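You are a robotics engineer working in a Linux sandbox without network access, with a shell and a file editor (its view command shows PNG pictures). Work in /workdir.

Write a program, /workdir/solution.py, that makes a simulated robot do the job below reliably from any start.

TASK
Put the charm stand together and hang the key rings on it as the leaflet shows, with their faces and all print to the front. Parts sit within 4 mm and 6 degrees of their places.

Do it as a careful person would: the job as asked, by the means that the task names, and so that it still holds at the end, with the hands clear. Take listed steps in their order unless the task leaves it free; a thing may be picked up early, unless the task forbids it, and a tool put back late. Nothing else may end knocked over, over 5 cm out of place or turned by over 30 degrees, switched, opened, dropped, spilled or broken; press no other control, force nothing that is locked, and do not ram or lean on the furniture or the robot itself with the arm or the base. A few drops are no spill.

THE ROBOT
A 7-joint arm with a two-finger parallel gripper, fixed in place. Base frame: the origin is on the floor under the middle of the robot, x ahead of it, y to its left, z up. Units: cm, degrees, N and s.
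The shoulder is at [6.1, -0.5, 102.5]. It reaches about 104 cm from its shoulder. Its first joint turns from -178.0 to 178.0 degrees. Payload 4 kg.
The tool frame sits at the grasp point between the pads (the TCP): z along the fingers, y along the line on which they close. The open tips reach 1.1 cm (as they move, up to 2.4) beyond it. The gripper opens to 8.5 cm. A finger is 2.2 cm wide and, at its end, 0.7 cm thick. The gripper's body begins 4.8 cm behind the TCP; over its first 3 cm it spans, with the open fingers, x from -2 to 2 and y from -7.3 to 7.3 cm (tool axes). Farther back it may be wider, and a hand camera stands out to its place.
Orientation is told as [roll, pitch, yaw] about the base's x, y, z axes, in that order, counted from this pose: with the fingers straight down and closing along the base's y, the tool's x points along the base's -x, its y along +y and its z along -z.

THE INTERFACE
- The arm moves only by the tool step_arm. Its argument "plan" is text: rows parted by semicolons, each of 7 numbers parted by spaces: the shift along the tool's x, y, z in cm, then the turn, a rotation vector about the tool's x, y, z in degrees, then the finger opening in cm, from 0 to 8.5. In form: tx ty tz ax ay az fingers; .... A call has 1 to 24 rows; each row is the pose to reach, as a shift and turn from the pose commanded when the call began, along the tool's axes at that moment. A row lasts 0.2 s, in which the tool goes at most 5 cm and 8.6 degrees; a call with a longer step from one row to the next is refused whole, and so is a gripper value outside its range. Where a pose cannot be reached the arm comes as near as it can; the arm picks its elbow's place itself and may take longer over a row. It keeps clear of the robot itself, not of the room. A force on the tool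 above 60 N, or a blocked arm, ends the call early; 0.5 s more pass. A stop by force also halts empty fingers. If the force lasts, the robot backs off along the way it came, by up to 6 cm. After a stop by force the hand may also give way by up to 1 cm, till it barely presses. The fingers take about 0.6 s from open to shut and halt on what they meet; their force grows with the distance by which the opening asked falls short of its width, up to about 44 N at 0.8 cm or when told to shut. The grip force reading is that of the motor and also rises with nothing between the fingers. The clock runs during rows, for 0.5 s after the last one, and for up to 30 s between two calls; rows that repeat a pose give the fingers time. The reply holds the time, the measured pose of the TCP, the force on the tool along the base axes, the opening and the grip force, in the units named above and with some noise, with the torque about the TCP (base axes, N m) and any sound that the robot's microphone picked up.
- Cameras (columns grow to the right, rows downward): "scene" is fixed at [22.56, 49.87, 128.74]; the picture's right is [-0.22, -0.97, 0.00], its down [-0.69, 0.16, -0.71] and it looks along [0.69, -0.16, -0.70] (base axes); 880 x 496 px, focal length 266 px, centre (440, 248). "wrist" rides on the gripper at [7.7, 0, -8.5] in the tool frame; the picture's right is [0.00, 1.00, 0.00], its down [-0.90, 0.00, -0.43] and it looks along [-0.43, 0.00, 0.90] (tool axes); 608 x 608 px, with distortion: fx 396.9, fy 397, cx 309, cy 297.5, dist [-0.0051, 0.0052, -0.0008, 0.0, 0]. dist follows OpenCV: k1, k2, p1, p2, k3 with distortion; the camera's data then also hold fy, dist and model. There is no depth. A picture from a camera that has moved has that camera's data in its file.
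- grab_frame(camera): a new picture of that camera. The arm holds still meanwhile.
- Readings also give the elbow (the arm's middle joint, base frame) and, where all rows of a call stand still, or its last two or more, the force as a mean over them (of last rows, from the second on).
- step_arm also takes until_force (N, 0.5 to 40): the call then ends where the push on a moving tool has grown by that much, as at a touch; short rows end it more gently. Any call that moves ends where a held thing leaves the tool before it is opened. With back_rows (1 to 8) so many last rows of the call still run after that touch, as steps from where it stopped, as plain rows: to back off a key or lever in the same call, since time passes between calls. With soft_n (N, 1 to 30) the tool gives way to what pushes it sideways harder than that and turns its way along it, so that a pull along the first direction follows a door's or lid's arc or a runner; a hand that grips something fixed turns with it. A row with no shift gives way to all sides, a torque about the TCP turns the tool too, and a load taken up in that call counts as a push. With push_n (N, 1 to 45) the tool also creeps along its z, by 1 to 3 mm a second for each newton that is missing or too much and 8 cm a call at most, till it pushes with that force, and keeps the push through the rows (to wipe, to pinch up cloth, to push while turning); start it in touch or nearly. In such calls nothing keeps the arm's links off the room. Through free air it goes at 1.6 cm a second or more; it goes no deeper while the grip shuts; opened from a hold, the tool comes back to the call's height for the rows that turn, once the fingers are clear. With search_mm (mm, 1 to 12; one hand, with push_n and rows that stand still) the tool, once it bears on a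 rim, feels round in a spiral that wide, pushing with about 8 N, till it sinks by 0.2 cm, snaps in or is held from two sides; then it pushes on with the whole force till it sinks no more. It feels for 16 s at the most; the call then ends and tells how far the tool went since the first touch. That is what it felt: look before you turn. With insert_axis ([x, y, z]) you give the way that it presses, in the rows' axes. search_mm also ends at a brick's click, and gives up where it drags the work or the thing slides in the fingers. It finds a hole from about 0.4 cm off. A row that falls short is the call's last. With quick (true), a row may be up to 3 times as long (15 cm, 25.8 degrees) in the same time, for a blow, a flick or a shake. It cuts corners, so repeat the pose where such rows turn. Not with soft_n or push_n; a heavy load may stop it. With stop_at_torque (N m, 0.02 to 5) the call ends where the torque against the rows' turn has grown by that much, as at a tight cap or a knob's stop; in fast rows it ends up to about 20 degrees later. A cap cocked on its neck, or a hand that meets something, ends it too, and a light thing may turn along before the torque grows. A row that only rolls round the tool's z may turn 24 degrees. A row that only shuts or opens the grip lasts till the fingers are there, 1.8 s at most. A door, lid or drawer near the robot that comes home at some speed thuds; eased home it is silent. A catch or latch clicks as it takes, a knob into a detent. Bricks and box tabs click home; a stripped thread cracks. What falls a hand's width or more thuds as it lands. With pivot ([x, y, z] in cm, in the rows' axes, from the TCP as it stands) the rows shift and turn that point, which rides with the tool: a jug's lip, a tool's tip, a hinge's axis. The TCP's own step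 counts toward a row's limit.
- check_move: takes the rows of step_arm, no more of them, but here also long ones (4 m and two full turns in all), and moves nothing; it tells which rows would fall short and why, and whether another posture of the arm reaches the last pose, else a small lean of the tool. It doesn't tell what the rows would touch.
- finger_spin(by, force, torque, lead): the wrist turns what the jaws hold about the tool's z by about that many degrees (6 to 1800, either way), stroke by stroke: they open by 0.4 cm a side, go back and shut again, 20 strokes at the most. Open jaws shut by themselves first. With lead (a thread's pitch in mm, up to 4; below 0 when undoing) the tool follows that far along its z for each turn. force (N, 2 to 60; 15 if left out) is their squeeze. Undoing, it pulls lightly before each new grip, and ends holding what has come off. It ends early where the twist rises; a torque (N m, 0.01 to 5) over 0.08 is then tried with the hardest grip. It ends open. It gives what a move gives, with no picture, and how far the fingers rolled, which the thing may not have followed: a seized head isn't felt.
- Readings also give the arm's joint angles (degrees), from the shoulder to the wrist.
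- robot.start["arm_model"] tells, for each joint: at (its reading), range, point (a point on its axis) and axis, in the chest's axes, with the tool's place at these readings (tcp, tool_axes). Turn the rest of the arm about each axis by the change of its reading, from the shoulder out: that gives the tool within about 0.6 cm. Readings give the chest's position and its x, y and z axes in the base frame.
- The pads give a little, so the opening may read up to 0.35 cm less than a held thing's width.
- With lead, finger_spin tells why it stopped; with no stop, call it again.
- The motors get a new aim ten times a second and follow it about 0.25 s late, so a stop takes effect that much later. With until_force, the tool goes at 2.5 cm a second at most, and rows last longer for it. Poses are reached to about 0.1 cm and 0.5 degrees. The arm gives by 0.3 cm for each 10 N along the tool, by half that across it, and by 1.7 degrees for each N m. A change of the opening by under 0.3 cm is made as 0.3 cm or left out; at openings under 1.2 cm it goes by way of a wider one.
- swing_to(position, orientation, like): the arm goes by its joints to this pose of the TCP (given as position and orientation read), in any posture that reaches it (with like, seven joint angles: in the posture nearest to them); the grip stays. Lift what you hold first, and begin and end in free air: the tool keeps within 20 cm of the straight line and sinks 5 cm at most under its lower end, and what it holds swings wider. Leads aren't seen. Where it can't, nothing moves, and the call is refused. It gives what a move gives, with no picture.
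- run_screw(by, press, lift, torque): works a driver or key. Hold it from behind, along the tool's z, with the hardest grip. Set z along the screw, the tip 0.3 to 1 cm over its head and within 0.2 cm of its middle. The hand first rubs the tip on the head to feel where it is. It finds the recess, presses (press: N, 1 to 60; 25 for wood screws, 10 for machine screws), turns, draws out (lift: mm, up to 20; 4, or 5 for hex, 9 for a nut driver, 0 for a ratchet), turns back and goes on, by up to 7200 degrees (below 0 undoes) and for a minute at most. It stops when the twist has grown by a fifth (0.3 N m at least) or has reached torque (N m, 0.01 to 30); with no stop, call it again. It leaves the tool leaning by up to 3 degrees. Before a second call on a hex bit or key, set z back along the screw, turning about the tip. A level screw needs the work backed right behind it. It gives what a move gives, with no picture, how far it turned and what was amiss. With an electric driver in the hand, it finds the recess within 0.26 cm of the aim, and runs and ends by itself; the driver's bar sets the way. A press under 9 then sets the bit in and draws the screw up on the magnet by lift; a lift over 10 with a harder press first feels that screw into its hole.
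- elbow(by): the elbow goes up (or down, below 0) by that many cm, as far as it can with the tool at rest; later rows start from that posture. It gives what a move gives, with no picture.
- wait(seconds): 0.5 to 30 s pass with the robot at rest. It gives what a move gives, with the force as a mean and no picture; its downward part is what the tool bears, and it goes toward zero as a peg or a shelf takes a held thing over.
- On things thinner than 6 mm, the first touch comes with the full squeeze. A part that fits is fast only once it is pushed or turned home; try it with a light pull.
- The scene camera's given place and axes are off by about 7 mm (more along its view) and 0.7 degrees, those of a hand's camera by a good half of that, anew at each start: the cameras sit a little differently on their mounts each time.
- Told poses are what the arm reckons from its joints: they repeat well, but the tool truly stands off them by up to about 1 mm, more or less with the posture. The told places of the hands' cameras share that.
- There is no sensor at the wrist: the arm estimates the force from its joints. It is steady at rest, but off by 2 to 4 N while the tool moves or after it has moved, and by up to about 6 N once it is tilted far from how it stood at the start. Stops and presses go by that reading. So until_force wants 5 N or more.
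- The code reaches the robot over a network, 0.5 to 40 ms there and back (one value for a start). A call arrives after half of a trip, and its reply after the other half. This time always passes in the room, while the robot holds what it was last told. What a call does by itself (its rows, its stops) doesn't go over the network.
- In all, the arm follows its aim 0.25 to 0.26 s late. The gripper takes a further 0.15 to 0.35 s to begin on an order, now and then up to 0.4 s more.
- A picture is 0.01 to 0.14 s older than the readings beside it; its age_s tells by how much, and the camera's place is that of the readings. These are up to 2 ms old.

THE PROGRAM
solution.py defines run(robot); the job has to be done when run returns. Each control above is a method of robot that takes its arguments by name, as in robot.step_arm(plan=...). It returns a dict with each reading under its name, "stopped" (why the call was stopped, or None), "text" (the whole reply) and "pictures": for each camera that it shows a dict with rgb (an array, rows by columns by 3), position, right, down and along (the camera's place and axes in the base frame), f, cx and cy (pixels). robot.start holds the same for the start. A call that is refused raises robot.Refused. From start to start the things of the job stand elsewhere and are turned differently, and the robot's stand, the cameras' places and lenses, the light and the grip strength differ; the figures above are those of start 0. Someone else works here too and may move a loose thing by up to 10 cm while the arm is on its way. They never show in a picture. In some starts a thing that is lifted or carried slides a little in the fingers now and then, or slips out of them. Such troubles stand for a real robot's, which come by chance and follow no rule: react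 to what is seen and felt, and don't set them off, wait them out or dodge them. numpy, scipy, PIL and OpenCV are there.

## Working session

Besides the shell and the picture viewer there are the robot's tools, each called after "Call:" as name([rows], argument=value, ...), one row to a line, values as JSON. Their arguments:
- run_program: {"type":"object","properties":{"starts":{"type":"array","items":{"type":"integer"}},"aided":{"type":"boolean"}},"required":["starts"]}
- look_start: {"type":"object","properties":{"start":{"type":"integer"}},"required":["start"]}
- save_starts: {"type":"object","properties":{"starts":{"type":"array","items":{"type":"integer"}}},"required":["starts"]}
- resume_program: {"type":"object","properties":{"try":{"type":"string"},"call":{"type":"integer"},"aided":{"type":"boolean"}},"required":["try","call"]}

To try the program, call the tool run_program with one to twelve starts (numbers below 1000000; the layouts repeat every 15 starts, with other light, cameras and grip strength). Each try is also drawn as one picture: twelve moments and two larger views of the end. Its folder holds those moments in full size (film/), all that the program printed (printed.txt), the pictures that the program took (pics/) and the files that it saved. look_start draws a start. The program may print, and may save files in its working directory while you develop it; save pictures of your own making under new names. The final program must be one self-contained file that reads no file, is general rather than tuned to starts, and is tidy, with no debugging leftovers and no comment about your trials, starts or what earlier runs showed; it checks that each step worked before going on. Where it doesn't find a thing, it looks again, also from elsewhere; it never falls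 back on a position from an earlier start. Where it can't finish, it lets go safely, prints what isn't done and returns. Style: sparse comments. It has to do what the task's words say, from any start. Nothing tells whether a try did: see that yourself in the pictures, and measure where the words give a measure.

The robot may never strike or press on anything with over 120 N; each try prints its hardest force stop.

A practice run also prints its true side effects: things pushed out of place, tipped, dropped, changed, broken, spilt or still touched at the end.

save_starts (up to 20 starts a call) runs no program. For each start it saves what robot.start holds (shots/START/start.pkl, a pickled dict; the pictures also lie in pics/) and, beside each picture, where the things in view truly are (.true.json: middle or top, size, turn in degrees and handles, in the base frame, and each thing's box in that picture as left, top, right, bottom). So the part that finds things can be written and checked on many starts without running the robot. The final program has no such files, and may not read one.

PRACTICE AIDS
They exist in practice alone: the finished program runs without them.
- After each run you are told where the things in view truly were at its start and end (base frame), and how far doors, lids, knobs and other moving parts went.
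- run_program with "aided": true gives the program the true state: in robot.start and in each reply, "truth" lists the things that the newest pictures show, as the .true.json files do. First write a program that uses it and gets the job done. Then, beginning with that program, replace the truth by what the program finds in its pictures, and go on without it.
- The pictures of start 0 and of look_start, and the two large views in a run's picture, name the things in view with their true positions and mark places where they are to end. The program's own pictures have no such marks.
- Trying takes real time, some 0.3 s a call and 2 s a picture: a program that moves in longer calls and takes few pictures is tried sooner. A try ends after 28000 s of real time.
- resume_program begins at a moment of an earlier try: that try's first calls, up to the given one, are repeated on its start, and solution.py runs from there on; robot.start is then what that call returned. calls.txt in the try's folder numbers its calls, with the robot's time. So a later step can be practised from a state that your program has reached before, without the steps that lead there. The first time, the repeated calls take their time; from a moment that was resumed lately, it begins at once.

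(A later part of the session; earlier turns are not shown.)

```bash
cd /workdir; cat dev/src/a_geom.py dev/src/b_shapes.py
```

```text
"""Builds the charm stand of the leaflet and hangs the key rings on it. Units: cm, degrees, N."""
import copy
import itertools

import cv2
import numpy as np
from scipy import fft, sparse
from scipy.sparse.csgraph import dijkstra
from scipy.spatial import ConvexHull
from scipy.spatial.transform import Rotation

X, Y, Z = np.eye(3)
TABLE = 74.0


class Trouble(Exception):
    """A step that can't be done."""


# ---------------------------------------------------------------- frames

def turn(vector):
    return cv2.Rodrigues(np.radians(np.asarray(vector, float)))[0]


def turn_of(R):
    return Rotation.from_matrix(R[:3, :3]).as_rotvec(degrees=True)


def frame(p=(0, 0, 0), R=None):
    T = np.eye(4)
    T[:3, 3] = p
    if R is not None:
        T[:3, :3] = R
    return T


def shift(x=0.0, y=0.0, z=0.0):
    return frame((x, y, z))


def flat(x, y, yaw, z=TABLE):
    return frame((x, y, z), turn(Z * yaw))


def nudge(d):
    return frame(d[:3], turn(d[3:6]))


def inv(T):
    return frame(-T[:3, :3].T @ T[:3, 3], T[:3, :3].T)


def carry(T, P):
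    return np.asarray(P, float) @ T[:3, :3].T + T[:3, 3]


def gap(A, B):
    """Shift and turn from A to B, in A's axes."""
    D = inv(A) @ B
    return np.r_[D[:3, 3], turn_of(D)]


def yaw_of(T):
    return np.degrees(np.arctan2(T[1, 0], T[0, 0]))


def wrap(a):
    return (a + 180.0) % 360.0 - 180.0


def norm(v):
    return np.linalg.norm(v, axis=-1)


def heading(a):
    return np.array([np.cos(np.radians(a)), np.sin(np.radians(a)), 0.0])


# ---------------------------------------------------------------- shapes

class Shape:
    """Edge samples for fitting to pictures, and boxes for hiding and for clearance.

    A sample has a point P, a tangent T, a darker side D if that is known, and a radius R if it is a wire's side."""

    def __init__(self, pitch=0.3, on_hand=False):
        self.pitch, self.on_hand = pitch, on_hand
        self.P, self.T, self.D = (np.zeros((0, 3)) for _ in range(3))
        self.edge, self.R = np.zeros(0, int), np.zeros(0)
        self.boxes = np.zeros((0, 2, 3))

    def samples(self, P, T, dark=0.0, radius=0.0):
        self.edge = np.r_[self.edge, np.full(len(P), self.edge[-1] + 1 if len(self.edge) else 0)]
        self.P = np.r_[self.P, P]
        self.T = np.r_[self.T, T + 0 * P]
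        self.D = np.r_[self.D, dark + 0 * P]
        self.R = np.r_[self.R, radius + 0 * P[:, 0]]
        return self

    def wire(self, radius):
        """Makes the last edge the middle of a round wire."""
        last = self.edge == self.edge[-1]
        self.R[last] = radius
        return self.samples(self.P[last], self.T[last], radius=-radius)

    def curve(self, points):
        points = np.array(points, float)
        gone = np.r_[0, np.cumsum(norm(np.diff(points, axis=0)))]
        P = np.stack([np.interp(np.arange(0, gone[-1], self.pitch), gone, c) for c in points.T], 1)
        T = np.gradient(P, axis=0)
        return self.samples(P, T / norm(T)[:, None])

    def line(self, a, b, dark=0.0):
        a, b = np.array(a, float), np.array(b, float)
        n = max(3, int(norm(b - a) / self.pitch))
        t = (np.arange(n) + 1.0) / (n + 1)
        return self.samples(a + t[:, None] * (b - a), (b - a) / norm(b - a), dark)

    def rect(self, x, y, z, dark=False):
        c = np.array([(x[0], y[0], z), (x[1], y[0], z), (x[1], y[1], z), (x[0], y[1], z)], float)
        for a, b in zip(c, np.roll(c, -1, 0)):
            self.line(a, b, np.cross(Z, b - a) / norm(b - a) * dark)
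        return self

    def circle(self, centre, r, u=X, v=Y, dark=False):
        a = np.linspace(0, 2 * np.pi, max(12, int(2 * np.pi * r / self.pitch)), endpoint=False)[:, None]
        out = np.cos(a) * u + np.sin(a) * v
        return self.samples(centre + r * out, np.cos(a) * v - np.sin(a) * u, -out * dark)

    def prism(self, outline, u, v, w, half):
        c = np.array([a * u + b * v for a, b in outline])
        for a, b in zip(c, np.roll(c, -1, 0)):
            self.line(a - w * half, a + w * half)
            if norm(b - a) > 0.28:
                self.line(a - w * half, b - w * half).line(a + w * half, b + w * half)
        return self

    def box(self, x, y, z):
        lo_hi = np.sort(np.array([x, y, z], float), axis=1).T
        self.boxes = np.r_[self.boxes, [[lo_hi.mean(0), (lo_hi[1] - lo_hi[0]) / 2]]]
        return self

    @property
    def outline(self):
        """Points all round it."""
        corners = self.boxes[:, None, 0] + self.boxes[:, None, 1] * list(itertools.product((-1, 1), repeat=3))
        return np.r_[corners.reshape(-1, 3), self.P[::6]]

    def slab(self, x, y, top):
        self.rect((-x, x), (-y, y), top).box((-x, x), (-y, y), (0, top))
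        return self


def blocked(eye, P, T, boxes, grow=-0.02):
    """Which points the boxes (in frame T) hide from the eye."""
    Ti = inv(T)
    o = carry(Ti, eye)
    d = carry(Ti, P) - o
    d = np.where(np.abs(d) < 1e-9, 1e-9, d)[:, None]
    a = (boxes[:, 0] - boxes[:, 1] - grow - o) / d
    b = (boxes[:, 0] + boxes[:, 1] + grow - o) / d
    near, far = np.minimum(a, b).max(2), np.maximum(a, b).min(2)
    return ((near < far) & (near < 1) & (far > 0)).any(1)


def box_distance(P, T, boxes):
    q = np.abs(carry(inv(T), P)[..., None, :] - boxes[:, 0]) - boxes[:, 1]
    return (norm(np.maximum(q, 0)) + np.minimum(q.max(-1), 0)).min(-1)


# ---------------------------------------------------------------- the kit
# Each part has x to the right, y to the back and z up from its foot.

BASE_TOP, SLOT_X, SLOT_Y, RECESS, TAG_SLOT_Y = 2.4, 11.2, 3.0, (6.2, -5.5), -6.6
TAB, STEP_TOP, PANEL_TOP, NOTCH = 1.9, 13.1, 21.9, 1.43
NOTCHES = ((-3.0, STEP_TOP), (1.0, PANEL_TOP), (3.6, PANEL_TOP))
RAIL_TOP, HEADER_TOP, PEGS, PEG_Z = 3.2, 7.8, (-7.5, -2.5, 2.5, 7.5), 2.2
HALF = 0.45
RING_Z, RING_R, HANG = 4.55, 1.22, 0.87
TAG_DEPTH, RECESS_DEPTH, LAP = 1.0, 0.5, 2 * NOTCH
TAG_TOP, DISH_TOP, DISH_R, HOLDER_TOP = 4.2, 2.2, 2.6, 1.5
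LEAFLET_REST = frame(Z * (TABLE + 0.55), turn(X * -30))
RACK_SLOTS = [(x, y) for y in (-3.0, 3.0) for x in (-9.3, -3.1, 3.1, 9.3)]


def notch(middle, rim, floor):
    side = [(0.65, rim), (0.48, rim + 0.17 * np.sign(floor - rim)), (0.48, floor)]
    return [(middle - d, z) for d, z in side] + [(middle + d, z) for d, z in side[::-1]]


def base_shape():
    s = Shape().slab(13.5, 8.5, BASE_TOP)
    for side in (-1, 1):
        s.rect(side * SLOT_X + np.array([-0.48, 0.48]), (SLOT_Y - 3.52, SLOT_Y + 3.52), BASE_TOP, dark=True)
        s.circle((side * RECESS[0], RECESS[1], BASE_TOP), 2.15, dark=True)
    return s.rect((-2.55, 2.55), (TAG_SLOT_Y - 0.18, TAG_SLOT_Y + 0.18), BASE_TOP, dark=True)


def panel_shape():
    low, mid, high = (notch(y, top, top - NOTCH) for y, top in NOTCHES)
    outline = [(-5.2, TAB), (-5.2, STEP_TOP), *low, (-0.8, STEP_TOP), (-0.8, PANEL_TOP), *mid, *high,
               (5.2, PANEL_TOP), (5.2, TAB)]
    s = Shape(0.25).prism(outline, Y, Z, X, HALF)
    for (y0, z0), (y1, z1) in zip(outline, outline[1:]):
        if y0 != y1:
            s.box((-HALF, HALF), (y0, y1), (TAB, min(z0, z1)))
    return s.box((-HALF, HALF), (-3.5, 3.5), (0, TAB + 1))


def board_shape(top):
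    outline = [(-13, 0), *notch(-SLOT_X, 0, NOTCH), *notch(SLOT_X, 0, NOTCH), (13, 0)]
    s = Shape(0.25).prism(outline + [(13, top), (-13, top)], X, Z, Y, HALF)
    for (x0, z0), (x1, z1) in zip(outline, outline[1:]):
        if x0 != x1:
            s.box((x0, x1), (-HALF, HALF), (max(z0, z1), top))
    return s


def rail_shape():
    s = board_shape(RAIL_TOP)
    for x in PEGS:
        for r, y0, y1 in ((0.225, -0.5, -2.6), (0.4, -2.65, -3.15)):
            s.line((x, y0, PEG_Z), (x, y1, PEG_Z)).wire(r)
            s.box((x - 0.8 * r, x + 0.8 * r), (y0, y1), (PEG_Z - 0.8 * r, PEG_Z + 0.8 * r))
    return s


def rack_shape():
    s = Shape().slab(12.5, 4.5, HOLDER_TOP)
    for x, y in RACK_SLOTS:
        s.rect((x - 2.1, x + 2.1), (y - 0.51, y + 0.51), HOLDER_TOP, dark=True)
    return s


def tag_shape():
    s = Shape(0.2).prism([(-2.5, 0), (2.5, 0), (2.5, TAG_TOP), (-2.5, TAG_TOP)], X, Z, Y, 0.15)
    return s.box((-2.5, 2.5), (-0.15, 0.15), (0, TAG_TOP))


def dish_shape():
    s = Shape(0.25).circle(Z * DISH_TOP, DISH_R).circle(Z * DISH_TOP, 2.27)
    for x, y in ((2.6, 1.0), (2.3, 1.8), (1.8, 2.3), (1.0, 2.6)):
        s.box((-x, x), (-y, y), (0, DISH_TOP - 0.05))
    return s


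def charm_shape(ear):
    s = Shape(0.15).circle(Z * RING_Z, RING_R, X, Z).wire(0.09)
    half = [(0, 0), (0.8, 0.03), (1.3, 0.16), (1.68, 0.42), (1.87, 0.8), (1.92, 1.4), *ear, (0.8, 2.78), (0.2, 2.83)]
    for side in (-1, 1):
        for y in (-0.38, 0.38):
            s.curve([(side * x, y, z) for x, z in half])
        s.line((side * ear[1][0], -0.38, ear[1][1]), (side * ear[1][0], 0.38, ear[1][1]))
        s.circle((side * 1.45, -0.39, 2.68), 0.21, X, Z).circle((side * 0.82, -0.39, 1.8), 0.16, X, Z, dark=True)
    s.circle((0, -0.39, 1.0), 0.52, 1.18 * X, Z)
    for x, z in ((1.0, (0.05, 2.78)), (1.5, (0.3, 2.78)), (1.85, (0.8, 2.7))):
        s.box((-x, x), (-0.39, 0.39), z)
    return s


def leaflet_shape():
    s = Shape(0.6).line((-21, 0, 0), (21, 0, 0))
    for x in (-21, 21):
        s.line((x, 0, 0), (x, 0, 20))
    for z in (0.9, 13.9):
        s.line((-20.1, 0, z), (20.1, 0, z))
    return s.box((-21, 21), (0.05, 12), (0, 29.7))


def group(members):
    """One shape made of several (shape, frame), all squarely set to it."""
    s = Shape()
    for shape, T in members:
        for e in np.unique(shape.edge):
            i = shape.edge == e
            s.samples(carry(T, shape.P[i]), shape.T[i] @ T[:3, :3].T, shape.D[i] @ T[:3, :3].T, shape.R[i])
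        s.boxes = np.r_[s.boxes, np.stack([carry(T, shape.boxes[:, 0]), shape.boxes[:, 1] @ np.abs(T[:3, :3].T)], 1)]
    return s


BASE, PANEL, RAIL, HEADER, RACK = base_shape(), panel_shape(), rail_shape(), board_shape(HEADER_TOP), rack_shape()
TAG, DISH, LEAFLET = tag_shape(), dish_shape(), leaflet_shape()
CAT = charm_shape([(1.9, 2.1), (1.83, 2.9), (1.68, 3.42)])
BEAR = charm_shape([(1.87, 2.2), (2.0, 2.65), (1.9, 2.98), (1.6, 3.18), (1.25, 3.16), (1.0, 2.98)])
PANEL_BLOCK, TAG_BLOCK = Shape().slab(6.5, 5.0, 2.4), Shape(0.2).slab(3.5, 1.8, HOLDER_TOP)
BOARD_BLOCK = Shape().box((-3.5, 3.5), (-8, 8), (0, 1.6))
POT = Shape(0.25).circle(Z * 3.1, 1.7).box((-1.7, 1.7), (-1.0, 1.0), (0, 3.05)).box((-1.0, 1.0), (-1.7, 1.7), (0, 3.05))
PANEL_SEATS = [shift(-3.8, 0, 0.5), shift(3.8, 0, 0.5)]
BOARD_SEATS = [shift(0, y, 0.5) for y in (-6.0, 0.0, 6.0)]
TAG_SEAT = shift(z=0.4)

# Where the leaflet puts the parts, in the base's frame.
PANEL_PLACES = [shift(side * SLOT_X, SLOT_Y, BASE_TOP - TAB) for side in (-1, 1)]
BOARD_PLACES = [shift(0, SLOT_Y + y, BASE_TOP - TAB + top - LAP) for y, top in NOTCHES]
DISH_PLACES = {'pink': shift(-RECESS[0], RECESS[1], BASE_TOP - RECESS_DEPTH),
               'green': shift(RECESS[0], RECESS[1], BASE_TOP - RECESS_DEPTH)}
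TAG_PLACE = shift(0, TAG_SLOT_Y, BASE_TOP - TAG_DEPTH)
CHARM_PLACES = [(colour, rail @ shift(x, -1.7, PEG_Z - HANG - RING_Z))
                for rail, row in zip(BOARD_PLACES, (('orange', 'green') * 2, ('blue', 'yellow') * 2))
                for x, colour in zip(PEGS, row)]


# ---------------------------------------------------------------- the hand

PIXEL_ORIGIN = -0.5


def tip_reach(width):
    """How far the finger tips stand beyond the TCP."""
    return np.sqrt(5.75 ** 2 - (width / 2 - 0.57) ** 2) - 3.3


def finger_balls(width):
    h, e = width / 2, tip_reach(width)
    a = 0.8 * (1 - width / 8.5)
    inner, outer = (h + 0.75, e - 4.45), (h + 2.45, e - 5.1)
    knuckle = (3.06 + 3.15 * np.cos(a) + 0.38 * np.sin(a), -8.35 + 3.15 * np.sin(a) - 0.38 * np.cos(a))
    rods = [((h + 0.36, e - 0.36), (h + 0.7, e - 3.4), 0.36, 0.7, 1.1, 6), (inner, outer, 0.7, 0.6, 1.5, 3),
            ((1.32, -7.75), inner, 0.65, 0.65, 2.0, 6), (outer, knuckle, 0.6, 0.75, 2.0, 6),
            (knuckle, (3.06, -8.35), 0.75, 0.9, 1.5, 3)]
    balls = []
    for p, q, r0, r1, half, count in rods:
        for t in np.linspace(0, 1, count):
            (y, z), r = np.add(p, t * np.subtract(q, p)), r0 + t * (r1 - r0)
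            balls += [(x, side * y, z, r) for x in (r - half, 0, half - r) for side in (-1, 1)]
    return np.array(balls)


def body_balls():
    balls = [(0, y, -6.6, 1.9) for y in (-1.5, 0, 1.5)]
    balls += [(x, y, -5.3, 0.55) for x in (-1.2, 1.2) for y in np.linspace(-1.6, 1.6, 5)]
    balls += [(0, 0, -z, 3.9) for z in np.arange(10.5, 32, 2.5)]
    balls += [(2.6 * np.cos(a), 2.6 * np.sin(a), -9.2, 1.3) for a in np.arange(0, 6.2, np.pi / 4)]
    balls += [(8.2, 0, -9.6, 2.0), (6.0, 0, -11.0, 1.0)]
    balls += [(-4.9, y, z, 1.4) for y in (-0.7, 0.7) for z in (-9.1, -10.8)]
    balls += [(5.7, y, -15.2, 1.8) for y in (-3.4, -1.1, 1.1, 3.4)]
    return np.array(balls)


BODY_BALLS, PAD_BALLS = body_balls(), 36


def hand_balls(width):
    """The hand as spheres (x, y, z, radius) in the tool's frame."""
    return np.r_[finger_balls(width), BODY_BALLS]


def hand_depth(view):
    """For each pixel, how far off the hand is there."""
    depth = np.full(view.rgb.shape[:2], 1e4, np.float32)
    balls = hand_balls(view.width)
    balls = balls[(balls[:, 2] > -10) & (balls[:, 0] < 5)]
    Q = carry(inv(view.cam) @ view.tool, balls[:, :3])
    for q, uv, r in sorted(zip(Q, view.pixels(Q), balls[:, 3]), key=lambda ball: ball[2] - ball[0][2]):
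        if q[2] > 2:
            cv2.circle(depth, (int(uv[0]), int(uv[1])), int((r + 0.2) * view.f[0] / q[2]), q[2] - r - 0.5, -1)
    return depth


def pad_shape(width):
    s = Shape(0.15, on_hand=True)
    e = tip_reach(width)
    for y in (-width / 2, width / 2):
        s.line((0.9, y, e - 0.02), (-0.7, y, e - 0.02), -Z).line((-1.05, y, e - 0.4), (-1.05, y, e - 3.5), X)
    return s
```

```bash
cd /workdir; cat dev/src/c_view.py
```

```text
# ---------------------------------------------------------------- pictures

DOWNWARD = np.diag([-1.0, 1.0, -1.0])


def tool_frame(reading):
    R = Rotation.from_euler('xyz', reading['orientation'], degrees=True).as_matrix()
    return frame(reading['position'], R @ DOWNWARD)


class View:
    """A picture with its camera. `mount` is the camera's true frame within its told one."""

    def __init__(self, pic, tool, width, mount=None):
        u, _, vt = np.linalg.svd(np.array([pic['right'], pic['down'], pic['along']], float).T)
        self.told = frame(pic['position'], u @ vt)
        self.tool, self.width = tool, width
        self.f = np.array([pic['f'], pic.get('fy', pic['f'])])
        self.centre = np.array([pic['cx'], pic['cy']])
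        self.dist = np.asarray(pic.get('dist', np.zeros(5)), float)
        self.rgb = np.ascontiguousarray(pic['rgb'][..., :3])
        self.smooth = cv2.GaussianBlur(self.rgb.astype(np.float32), (0, 0), 0.6)
        self.size = np.array(self.rgb.shape[1::-1])
        self.cast = np.ones(3, np.float32)
        self.remount(np.eye(4) if mount is None else mount)

    def remount(self, mount):
        self.mount = mount
        self.hand = hand_depth(self)

    def unmasked(self):
        """The picture for looking at what is between the pads, which they don't hide."""
        view = copy.copy(self)
        view.hand = np.full_like(self.hand, 1e4)
        return view

    @property
    def cam(self):
        return self.told @ self.mount

    @property
    def eye(self):
        return self.cam[:3, 3]

    def pixels(self, Q):
        """Pixels of points given in the camera's frame."""
        z = np.maximum(Q[..., 2], 1e-3)
        x, y = np.clip(Q[..., 0] / z, -3, 3), np.clip(Q[..., 1] / z, -3, 3)
        k1, k2, p1, p2, k3 = self.dist[:5]
        r = np.minimum(x * x + y * y, 2.0)
        g = 1 + r * (k1 + r * (k2 + r * k3))
        uv = np.stack([x * g + 2 * p1 * x * y + p2 * (r + 2 * x * x),
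                       y * g + p1 * (r + 2 * y * y) + 2 * p2 * x * y], -1)
        return uv * self.f + self.centre + PIXEL_ORIGIN

    def project(self, P):
        return self.pixels(carry(inv(self.cam), P))

    def rays(self, uv):
        uv = np.asarray(uv, float)
        Q = np.concatenate([(uv - self.centre) / self.f, np.ones(uv.shape[:-1] + (1,))], -1)
        for _ in range(2):
            Q[..., :2] += (uv - self.pixels(Q)) / self.f
        return Q @ self.cam[:3, :3].T

    def on_level(self, uv, z):
        d = self.rays(uv)
        return self.eye + d * (z - self.eye[2]) / np.minimum(d[..., 2:], -1e-3)

    def open_at(self, uv, depth=1e3):
        """Which pixels lie in the picture and, at that depth, are not behind the hand."""
        inside = ((uv > 3) & (uv < self.size - 4)).all(-1)
        ij = np.clip(np.rint(uv), 0, self.size - 1).astype(int)
        return inside & (self.hand[ij[..., 1], ij[..., 0]] > depth)

    def sample(self, uv, image=None):
        image = self.smooth if image is None else image
        grid = uv.reshape(uv.shape[0], -1, 2).astype(np.float32)
        out = cv2.remap(image, grid[..., 0], grid[..., 1], cv2.INTER_LINEAR, borderMode=cv2.BORDER_REPLICATE)
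        return out.reshape(uv.shape[:-1] + image.shape[2:])


def in_sight(view, shape, T, others):
    """The visible edge samples: their indices, pixels, directions, spacings in pixels and depths."""
    P = carry(T, shape.P)
    uv = view.project(P)
    along = view.project(P + 0.05 * shape.T @ T[:3, :3].T) - uv
    step = norm(along) / 0.05 * shape.pitch
    depth = (P - view.eye) @ view.cam[:3, 2]
    ok = (view.open_at(uv, depth) | shape.on_hand) & (step > 0.4) & (depth > 1)
    for U, boxes in [(T, shape.boxes), *others]:
        if len(boxes) and ok.any():
            ok[ok] = ~blocked(view.eye, P[ok], U, boxes)
    t = along[ok] / norm(along[ok])[:, None]
    return np.flatnonzero(ok), uv[ok], t, step[ok], depth[ok]


def sweep(view, shape, T, moves, others=()):
    """How well the shape lies on the picture's edges after each of the moves, from 0 to 1."""
    i, _, t, step, depth = in_sight(view, shape, T, others)
    if not len(i):
        return np.zeros(len(moves))
    n = t[:, ::-1] * (-1, 1)
    uv = view.project(np.einsum('mab,nb->mna', moves[:, :3, :3], carry(T, shape.P[i])) + moves[:, None, :3, 3])
    uv += n * (shape.R[i] * view.f[0] / depth)[:, None]
    a, b = (np.log(view.sample(uv + 2 * side * n) + 20) for side in (-1, 1))
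    contrast = np.abs(a - b).max(2) * view.open_at(uv, depth)
    weight = np.minimum(step / 2.5, 1) / np.maximum(np.bincount(shape.edge[i])[shape.edge[i]], 3) ** 0.75
    return (contrast / (contrast + 0.12)) @ weight / weight.sum()


def find_edges(view, shape, T, reach, others=()):
    """Looks across each visible edge sample for the picture's edge.

    Gives the samples' indices, the pixels found, the normals, and how plainly each was and could be seen."""
    i, uv, t, step, depth = in_sight(view, shape, T, others)
    if not len(i):
        return i, np.zeros((0, 2)), np.zeros((0, 2)), np.zeros(0), np.zeros(0)
    n = t[:, ::-1] * (-1, 1)
    dark = np.sign(((view.project(carry(T, shape.P[i] + 0.05 * shape.D[i])) - uv) * n).sum(1))
    flank = n * (shape.R[i] * view.f[0] / depth)[:, None]
    uv = uv + flank
    s = np.arange(-reach - 2, reach + 2.01, 0.5)
    grid = uv[:, None, None] + s[:, None, None] * n[:, None, None] + np.array([-1.0, 0, 1])[:, None] * t[:, None, None]
    colour = view.sample(grid).mean(2)
    slope = (colour[:, 2:] - colour[:, :-2]) / (40 + colour[:, 1:-1].mean(2, keepdims=True)) * 100
    light = slope.mean(2)
    strength = np.sqrt(light ** 2 + 4 * ((slope - light[..., None]) ** 2).mean(2))
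    strength[light * dark[:, None] > 0] = 0
    s = s[2:-2]
    a, b, c = strength[:, :-2], strength[:, 1:-1], strength[:, 2:]
    score = np.where((b >= a) & (b > c) & (b > 2.0), np.sqrt(b) / (1 + (s / (0.6 * reach)) ** 2), 0)
    k, row = score.argmax(1), np.arange(len(i))
    a, b, c = a[row, k], b[row, k], c[row, k]
    found = uv + n * (s[k] + 0.25 * (a - c) / np.minimum(a - 2 * b + c, -1e-6))[:, None]
    weight = (score[row, k] > 0) * (view.open_at(found, depth) | shape.on_hand) * np.minimum(b / 6, 1)

    # Parallel edges of the shape that nearly coincide in the picture can't be told apart.
    d = uv[:, None] - uv[None]
    across, lengthwise = np.abs((d * n[:, None]).sum(2)), np.abs((d * t[:, None]).sum(2))
    twin = (across < 2.5) & (lengthwise < step[:, None]) & (np.abs(t @ t.T) > 0.9)
    twin &= shape.edge[i][:, None] != shape.edge[i]
    worth = np.minimum(step / 2.5, 1) * np.where(twin.any(1), 0.15, 1.0)
    return i, found - flank, n, weight * worth, worth


class Fit:
    """Fits parameters x so that shapes lie on the edges of pictures.

    `scene(x)` lists (view, shape, the shape's frame, the camera's frame, others that hide it).
    `spread` is how far each parameter is expected to lie from zero."""

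    def __init__(self, scene, spread, reaches=(6, 4, 2.5, 2), start=None):
        spread = np.asarray(spread, float)
        self.x = np.zeros(len(spread)) if start is None else np.array(start, float)
        for reach in reaches:
            self.matches = [find_edges(v, s, v.cam @ inv(cam) @ T, reach, others)
                            for v, s, T, cam, others in scene(self.x)]
            weight = np.concatenate([m[3] for m in self.matches])
            r = self.misses(scene, self.x)
            J = np.stack([(self.misses(scene, self.x + 1e-3 * e) - r) * 1e3 for e in np.eye(len(spread))], 1)
            d = np.zeros(len(spread))
            for soft in np.geomspace(0.8, 0.22, 6) * reach:
                w = weight / (1 + ((r + J @ d) / soft) ** 2) ** 2
                H = J.T @ (J * w[:, None]) + np.diag(1 / spread ** 2)
                d = -np.linalg.solve(H, J.T @ (w * r) + (self.x / spread ** 2))
            self.x = self.x + d
        self.doubt = np.sqrt(np.diag(np.linalg.inv(H)))

        # The share of the visible edges that were found in place; a long edge counts little more than a short one.
        worth, slack = [], []
        for (v, s, T, cam, _), (i, *_, plain) in zip(scene(self.x), self.matches):
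            worth.append(plain / np.sqrt(np.maximum(np.bincount(s.edge[i], plain)[s.edge[i]], 3)))
            slack.append(np.clip(0.06 * v.f[0] / norm(carry(T, s.P[i]) - cam[:3, 3]), 1, 2.5))
        worth = np.concatenate(worth)
        worth, miss = worth * (weight > 0) / (worth.sum() + 0.1), np.abs(r + J @ d) / np.concatenate(slack)
        self.seen, self.share, self.snugness = len(miss), worth @ (miss < 1), worth @ (1 / (1 + 4 * miss ** 2))

    def misses(self, scene, x):
        return np.concatenate([((v.pixels(carry(inv(cam) @ T, s.P[i])) - found) * n).sum(1)
                               for (v, s, T, cam, _), (i, found, n, *_) in zip(scene(x), self.matches)])
```

```bash
cd /workdir; cat dev/src/c2_find.py dev/src/d_arm.py
```

```text
# ---------------------------------------------------------------- finding things

HUES = {'orange': (8, 32), 'yellow': (36, 62), 'green': (95, 158), 'teal': (158, 190), 'blue': (198, 235),
        'pink': (318, 353), 'red': (340, 368)}


def settle(views, shape, T, spread=(1, 1, 0.1, 0.01, 0.01, 4), reaches=(9, 6, 4, 2.5, 2.5), others=(), axes=None):
    """The frame near T in which the shape fits the pictures best, and that fit.

    `spread` counts along and about `axes`, by default the room's at T's origin."""
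    axes = frame(T[:3, 3]) if axes is None else axes
    within = inv(axes) @ T
    fit = Fit(lambda x: [(v, shape, axes @ nudge(x) @ within, v.cam, others) for v in views], spread, reaches)
    return axes @ nudge(fit.x) @ within, fit


def steps_grid(**spans):
    """All steps with these shifts (x, y, z) and turns (a, b, c)."""
    return np.array(list(itertools.product(*[spans.get(name, [0.0]) for name in 'xyzabc'])))


def hunt(views, shape, T, spread, steps, others=(), axes=None, enough=1.0):
    """Like `settle`, but also from the most promising of the steps along and about the axes."""
    axes = frame(T[:3, 3]) if axes is None else axes
    found = [settle(views, shape, T, spread, (6, 4, 2.5, 2.5), others, axes)]
    if found[0][1].share >= enough:
        return found[0]
    moves = np.tile(np.eye(4), (len(steps), 1, 1))
    moves[:, :3, :3], moves[:, :3, 3] = Rotation.from_rotvec(steps[:, 3:], degrees=True).as_matrix(), steps[:, :3]
    moves = axes @ moves @ inv(axes)
    score = np.concatenate([sum(sweep(v, shape, T, part, others) for v in views)
                            for part in np.array_split(moves, len(moves) // 800 + 1)])
    for _ in range(min(10, len(steps))):
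        k = score.argmax()
        score[norm((steps - steps[k]) / (0.25, 0.25, 0.25, 2, 2, 2)) < 1] = 0
        found.append(settle(views, shape, moves[k] @ T, spread, (6, 4, 2.5, 2.5), others, moves[k] @ axes))

    def worth(U, fit):
        toll = np.abs(gap(axes, U @ inv(T) @ axes)) @ (0.06, 0.06, 0.025, 0.006, 0.006, 0.006)
        return fit.snugness * (fit.seen > 0.4 * found[0][1].seen) - toll

    return max(found, key=lambda f: worth(*f))


def tinted(view, colour, least=0.4):
    """Where the picture has that strong colour."""
    h, s, v = cv2.split(cv2.cvtColor(view.smooth / 255 / view.cast, cv2.COLOR_RGB2HSV))
    lo, hi = HUES[colour]
    return (((h - lo) % 360 <= hi - lo) & (s > least) & (v > 0.08)).astype(np.float32)


class Plan:
    """Level maps of what pictures show, as seen from above."""

    def __init__(self, views, middle=(56, 18), radius=64, cell=0.3):
        self.views, self.cell = views, cell
        self.size = cv2.getOptimalDFTSize(int(2 * radius / cell))
        self.corner = np.array(middle[:2]) - cell * self.size / 2
        self.grid = self.corner + cell * np.moveaxis(np.mgrid[:self.size, :self.size], 0, -1)
        self.spectra = {}

    def mean(self, z, layer):
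        """The mean over the pictures of `layer(view, pixels)` at that height."""
        total, count = 0, 0
        for v in self.views:
            uv = v.project(np.dstack([self.grid, np.full(self.grid.shape[:2], z)]))
            seen = cv2.erode(v.open_at(uv).astype(np.uint8), np.ones((3, 3)))
            total, count = total + layer(v, uv) * seen, count + seen
        return total / np.maximum(count, 1)

    @staticmethod
    def grain(view, uv):
        """Edges as complex numbers: twice their normal's angle, with a length from 0 to 1."""
        c = np.log(view.sample(uv) + 12)
        c = 2.5 * c - 1.5 * c.mean(2, keepdims=True)
        g = (cv2.Scharr(c, -1, 0, 1) + 1j * cv2.Scharr(c, -1, 1, 0)) / 32
        return (g * g).mean(2) / ((np.abs(g) ** 2).mean(2) + 0.06 ** 2)

    def spectrum(self, z):
        if z not in self.spectra:
            self.spectra[z] = fft.fft2(self.mean(z, self.grain).astype(np.complex64))
        return self.spectra[z]

    def peaks(self, score, count, apart=2.0):
        score, out = score.copy(), []
        for _ in range(count):
            i = np.unravel_index(score.argmax(), score.shape)
            out.append((score[i], self.grid[i]))
            cv2.circle(score, (int(i[1]), int(i[0])), int(apart / self.cell), -9, -1)
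        return out

    def guesses(self, shape, rest, yaws, count, where=1.0):
        """Likely frames of a shape that stands as in `rest`, but shifted and turned, by its upper edges."""
        P, T = carry(rest, shape.P), shape.T @ rest[:3, :3].T
        top = (np.abs(T[:, 2]) < 0.1) & ~blocked(rest[:3, 3] + 1e4 * Z, P + 0.1 * Z, rest, shape.boxes, 0.02)
        P, T = P[top], T[top]
        spot = (P[:, 0] - rest[0, 3] + 1j * (P[:, 1] - rest[1, 3])) / self.cell
        sense = -(T[:, 0] + 1j * T[:, 1]) ** 2
        weight = 1 - 0.5 * (sense * sense.mean().conj()).real
        levels = np.round(P[:, 2] / 0.3) * 0.3
        found = []
        for yaw in yaws:
            spin, total = np.exp(1j * np.radians(yaw)), 0
            for z in np.unique(levels):
                at, kernel = spot[levels == z] * spin, np.zeros((self.size, self.size), np.complex64)
                np.add.at(kernel, (np.rint(at.real).astype(int), np.rint(at.imag).astype(int)),
                          (weight * sense)[levels == z] * spin ** 2)
                total = total + self.spectrum(z) * fft.fft2(kernel).conj()
            score = fft.ifft2(total).real / weight.sum() * where
            found += [(s, frame((*xy, rest[2, 3]), turn(Z * yaw) @ rest[:3, :3])) for s, xy in self.peaks(score, 3)]
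        kept = []
        for s, T in sorted(found, key=lambda f: -f[0]):
            if len(kept) < count and all(norm(gap(T, U)[:3]) > 2 or norm(gap(T, U)[3:]) > 12 for U in kept):
                kept.append(T)
        return kept


def best_fit(views, shape, guesses, least, others=()):
    """The frame that fits best among those near the guesses, or None."""
    fits = [settle(views, shape, T, reaches=(6, 4, 2.5), others=others) for T in guesses]
    fits = [(fit.share, T) for T, fit in fits if fit.seen > 0.2 * len(shape.P) and fit.share > least]
    return settle(views, shape, max(fits, key=lambda f: f[0])[1], others=others)[0] if fits else None


def both_ways(frames):
    return [T @ frame(R=turn(Z * a)) for T in frames for a in (0, 180)]


def lens_shift(views, pads, lens):
    """The shift of the camera from `lens` (its frame on the tool) that puts the pads on their edges."""
    light = [cv2.GaussianBlur(np.log(v.smooth.mean(2) + 20), (0, 0), 1.5) for v in views]
    slope = np.mean([np.clip(np.stack(np.gradient(m)[::-1], -1), -0.08, 0.08) for m in light], 0)
    span = np.arange(-1.4, 1.41, 0.07)
    shifts = np.stack(np.meshgrid(span, span, 1.3 * span[::2]), -1).reshape(-1, 1, 3)
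    view, Q = views[0], carry(inv(lens), pads.P)
    along = view.pixels(carry(inv(lens), pads.P + 0.05 * pads.T)) - view.pixels(Q)
    n = along[:, ::-1] * (-1, 1) / norm(along)[:, None]
    n *= -np.sign(((view.pixels(carry(inv(lens), pads.P + 0.05 * pads.D)) - view.pixels(Q)) * n).sum(1))[:, None]
    uv = view.pixels(Q - shifts).transpose(1, 0, 2)
    score = np.concatenate([(view.sample(part, slope) * n[:, None]).sum(2) for part in np.array_split(uv, 4, 1)], 1)
    return shifts[sum(score[pads.edge == e].mean(0) for e in np.unique(pads.edge)).argmax(), 0]


def calibrate(views):
    """Finds how the camera truly sits from the base and the open finger pads, or None if the base isn't seen.

    Gives the camera's frame within its told one and within the true tool frame."""
    pads = pad_shape(views[0].width)
    lens = LENS @ nudge(np.mean([gap(LENS, inv(v.tool) @ v.told) for v in views], 0))

    def scene(base, x):
        T = base @ nudge([x[9], x[10], x[11], 0, 0, x[12]])
        return [item for v in views for item in ((v, pads, v.told @ inv(lens) @ frame(x[6:9]), v.told @ nudge(x), ()),
                                                 (v, BASE, T, v.told @ nudge(x), ()))]

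    start = np.r_[lens_shift(views, pads, lens), np.zeros(10)]
    for v in views:
        v.remount(nudge(start))
    spread = [0.6] * 3 + [0.5] * 3 + [0.02] * 3 + [1, 1, 0.1, 2]
    fits = [Fit(lambda x: scene(T, x), spread, (10, 8, 6, 4, 2.5, 2), start)
            for T in both_ways(Plan(views).guesses(BASE, flat(0, 0, 0), range(0, 180, 2), 2))]
    fit = max(fits, key=lambda f: f.share)
    if fit.share < 0.65:
        return None
    for v in views:
        v.remount(nudge(fit.x))
    return nudge(fit.x), frame(-fit.x[6:9]) @ lens @ nudge(fit.x)


# ---------------------------------------------------------------- the arm

SHOULDER = np.array([6.0, 0.0, 102.5])
WRIST_BACK, UPPER_ARM, FOREARM = 31.0, 42.08, 31.43
REACH = (24.8, 72.0)
LENS = frame((7.7, 0, -8.45), np.array([[0, -0.9027, -0.4303], [1, 0, 0], [0, -0.4303, 0.9027]]))


def aim(p, azimuth, tilt):
    """Tool frame at p: fingers leaning by `tilt` from straight down towards `azimuth`, camera uppermost."""
    return frame(p, turn(Z * azimuth) @ turn(Y * (180 - tilt)) @ np.diag([-1.0, -1.0, 1.0]))


def aim_eye(eye, azimuth, tilt):
    T = aim((0, 0, 0), azimuth, tilt)
    return frame(eye - carry(T, LENS[:3, 3])) @ T


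def bearing(p):
    return np.degrees(np.arctan2(p[1] - SHOULDER[1], p[0] - SHOULDER[0]))


def reach_margin(T):
    """By how much (cm) the arm, elbow up, can take that tool frame; below 0 if it can't."""
    wrist = T[:3, 3] - WRIST_BACK * T[:3, 2] - SHOULDER
    d = norm(wrist)
    way = wrist / d
    up = Z - way * way[2]
    a = np.arccos(np.clip((d * d + FOREARM ** 2 - UPPER_ARM ** 2) / (2 * d * FOREARM), -1, 1))
    bend = np.degrees(np.arccos(np.clip((way * np.cos(a) - up / norm(up) * np.sin(a)) @ T[:3, 2], -1, 1)))
    return min(REACH[1] - d, d - REACH[0], (112 - bend) / 3)


def between(A, B, t):
    return A @ nudge(gap(A, B) * t)


class Chain:
    """The arm's joints, to foresee the postures that a path leads to."""

    def __init__(self, start):
        model = start['arm_model']
        chest = frame(start['chest position'], np.array(start['chest axes']).T)
        self.at, self.range = np.array(model['at']), np.array(model['range'])
        self.points, self.axes = carry(chest, model['point']), np.array(model['axis']) @ chest[:3, :3].T
        self.tool = chest @ frame(model['tcp'], np.array(model['tool_axes']).T)

    def pose(self, q):
        G, points, axes = np.eye(4), [], []
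        for p, axis, angle in zip(self.points, self.axes, q - self.at):
            points.append(carry(G, p))
            axes.append(G[:3, :3] @ axis)
            R = turn(axis * angle)
            G = G @ frame(p - R @ p, R)
        return G @ self.tool, np.array(points), np.array(axes)

    def follow(self, q, poses):
        """Joint angles and points at each pose, as the joints move the least."""
        angles, joints = [], []
        for goal in poses:
            T, points, axes = self.pose(q)
            J = np.r_[np.cross(axes, T[:3, 3] - points).T / 100, axes.T]
            error = np.r_[(goal[:3, 3] - T[:3, 3]) / 100, np.radians(turn_of(goal[:3, :3] @ T[:3, :3].T))]
            q = q + np.degrees(J.T @ np.linalg.solve(J @ J.T + 1e-4 * np.eye(6), error))
            angles.append(q)
            joints.append(points)
        return np.array(angles), np.array(joints)

    def posture(self, T, side):
        """Joint angles for T with the elbow up (0) or some way to the left (1) or right (-1)."""
        q = np.array([bearing(T[:3, 3]) + 60 * side, 40 * abs(side), 70 * side, 95, -40 * side, 60, 10 * side])
        return self.follow(q, [between(self.pose(q)[0], T, min(t, 1)) for t in np.arange(0.1, 1.4, 0.1)])[0][-1]


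class Arm:
    """Moves and pictures. `T` is where the tool truly is by the camera's reckoning."""

    def __init__(self, robot):
        self.robot, self.chain = robot, Chain(robot.start)
        self.parent, self.root, self.seat = None, self, np.eye(4)
        self.mount, self.lens, self.bias, self.cast = np.eye(4), None, np.eye(4), np.ones(3, np.float32)
        self.note(robot.start)
        self.grip = min(self.width, 8.5)

    def note(self, reading):
        self.told = tool_frame(reading)
        self.aimed = self.told
        self.width = reading['width']
        self.force = np.array(reading['ft_force'], float)
        self.q, self.text = np.array(reading['joint angles'], float), reading['text']
        return reading

    @property
    def T(self):
        return self.told @ self.bias

    def rows(self, poses, free=True, **options):
        """Rows count from the pose last aimed at; in free air that reckoning is drawn towards the readings."""
        plan = '; '.join(' '.join('%.3f' % v for v in (*gap(self.aimed @ self.bias, T), self.grip)) for T in poses)
        reading = self.note(self.robot.step_arm(plan=plan, **options))
        aimed = poses[-1] @ inv(self.bias)
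        d = gap(aimed, self.told)
        if not (reading['stopped'] or 'push_n' in options or 'out of reach' in self.text):
            resting = free and len(poses) > 2 and np.allclose(poses[-1], poses[-3])
            self.aimed = between(aimed, self.told, resting * (0.3 if norm(d[:3]) < 0.15 and norm(d[3:]) < 0.55 else 0.9))
        return reading

    def trace(self, waypoints, step, angle):
        """Rows along the waypoints, starting and ending gently."""
        points = [self.aimed @ self.bias, *waypoints]
        gaps = [gap(A, B) for A, B in zip(points, points[1:])]
        ends = np.r_[0, np.cumsum([max(norm(d[:3]) / step, norm(d[3:]) / angle, 1e-6) for d in gaps])]
        pace = np.ones(1)
        while pace.sum() < ends[-1]:
            i = np.arange(len(pace) + 1)
            pace = np.minimum(1.0, 0.4 * (1 + np.minimum(i, i[::-1])))
        out = []
        for s in np.cumsum(pace) / pace.sum() * ends[-1]:
            k = min(np.searchsorted(ends, s, 'right'), len(gaps)) - 1
            out.append(points[k] @ nudge(gaps[k] * (s - ends[k]) / (ends[k + 1] - ends[k])))
        return out

    def move(self, *waypoints, step=4.0, angle=7.0, rest=2, free=True, **options):
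        """True if the move ran to its end."""
        poses = self.trace(waypoints, step, angle)
        poses += poses[-1:] * rest
        while poses:
            count = len(poses) if len(poses) <= 22 else min(22, len(poses) - 4)
            part, poses = poses[:count], poses[count:]
            d = gap(self.aimed @ self.bias, part[0])
            if norm(d[:3]) > 4.9 or norm(d[3:]) > 8.5:
                part.insert(0, part[0] @ nudge(gap(part[0], self.aimed @ self.bias) / 2))
            if self.rows(part, free, **options)['stopped'] or norm(gap(self.T, part[-1])[:3]) > 2.5:
                return False
        return True

    def fingers(self, opening):
        self.grip = opening
        self.rows([self.aimed @ self.bias] * 3, free=False)

    def swing(self, T, posture):
        """False if the arm finds no way there."""
        orientation = Rotation.from_matrix(T[:3, :3] @ DOWNWARD).as_euler('xyz', degrees=True).tolist()
        try:
            self.note(self.robot.swing_to(position=T[:3, 3].tolist(), orientation=orientation, like=posture.tolist()))
        except self.robot.Refused:
            return False
        return True

    def picture(self):
        view = View(self.robot.grab_frame(camera='wrist')['pictures']['wrist'], self.told, self.width, self.mount)
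        view.cast = self.cast
        if self.lens is not None:
            view.tool = view.cam @ inv(self.lens)
            view.remount(self.mount)
            self.bias = inv(self.told) @ view.tool
        return view
```

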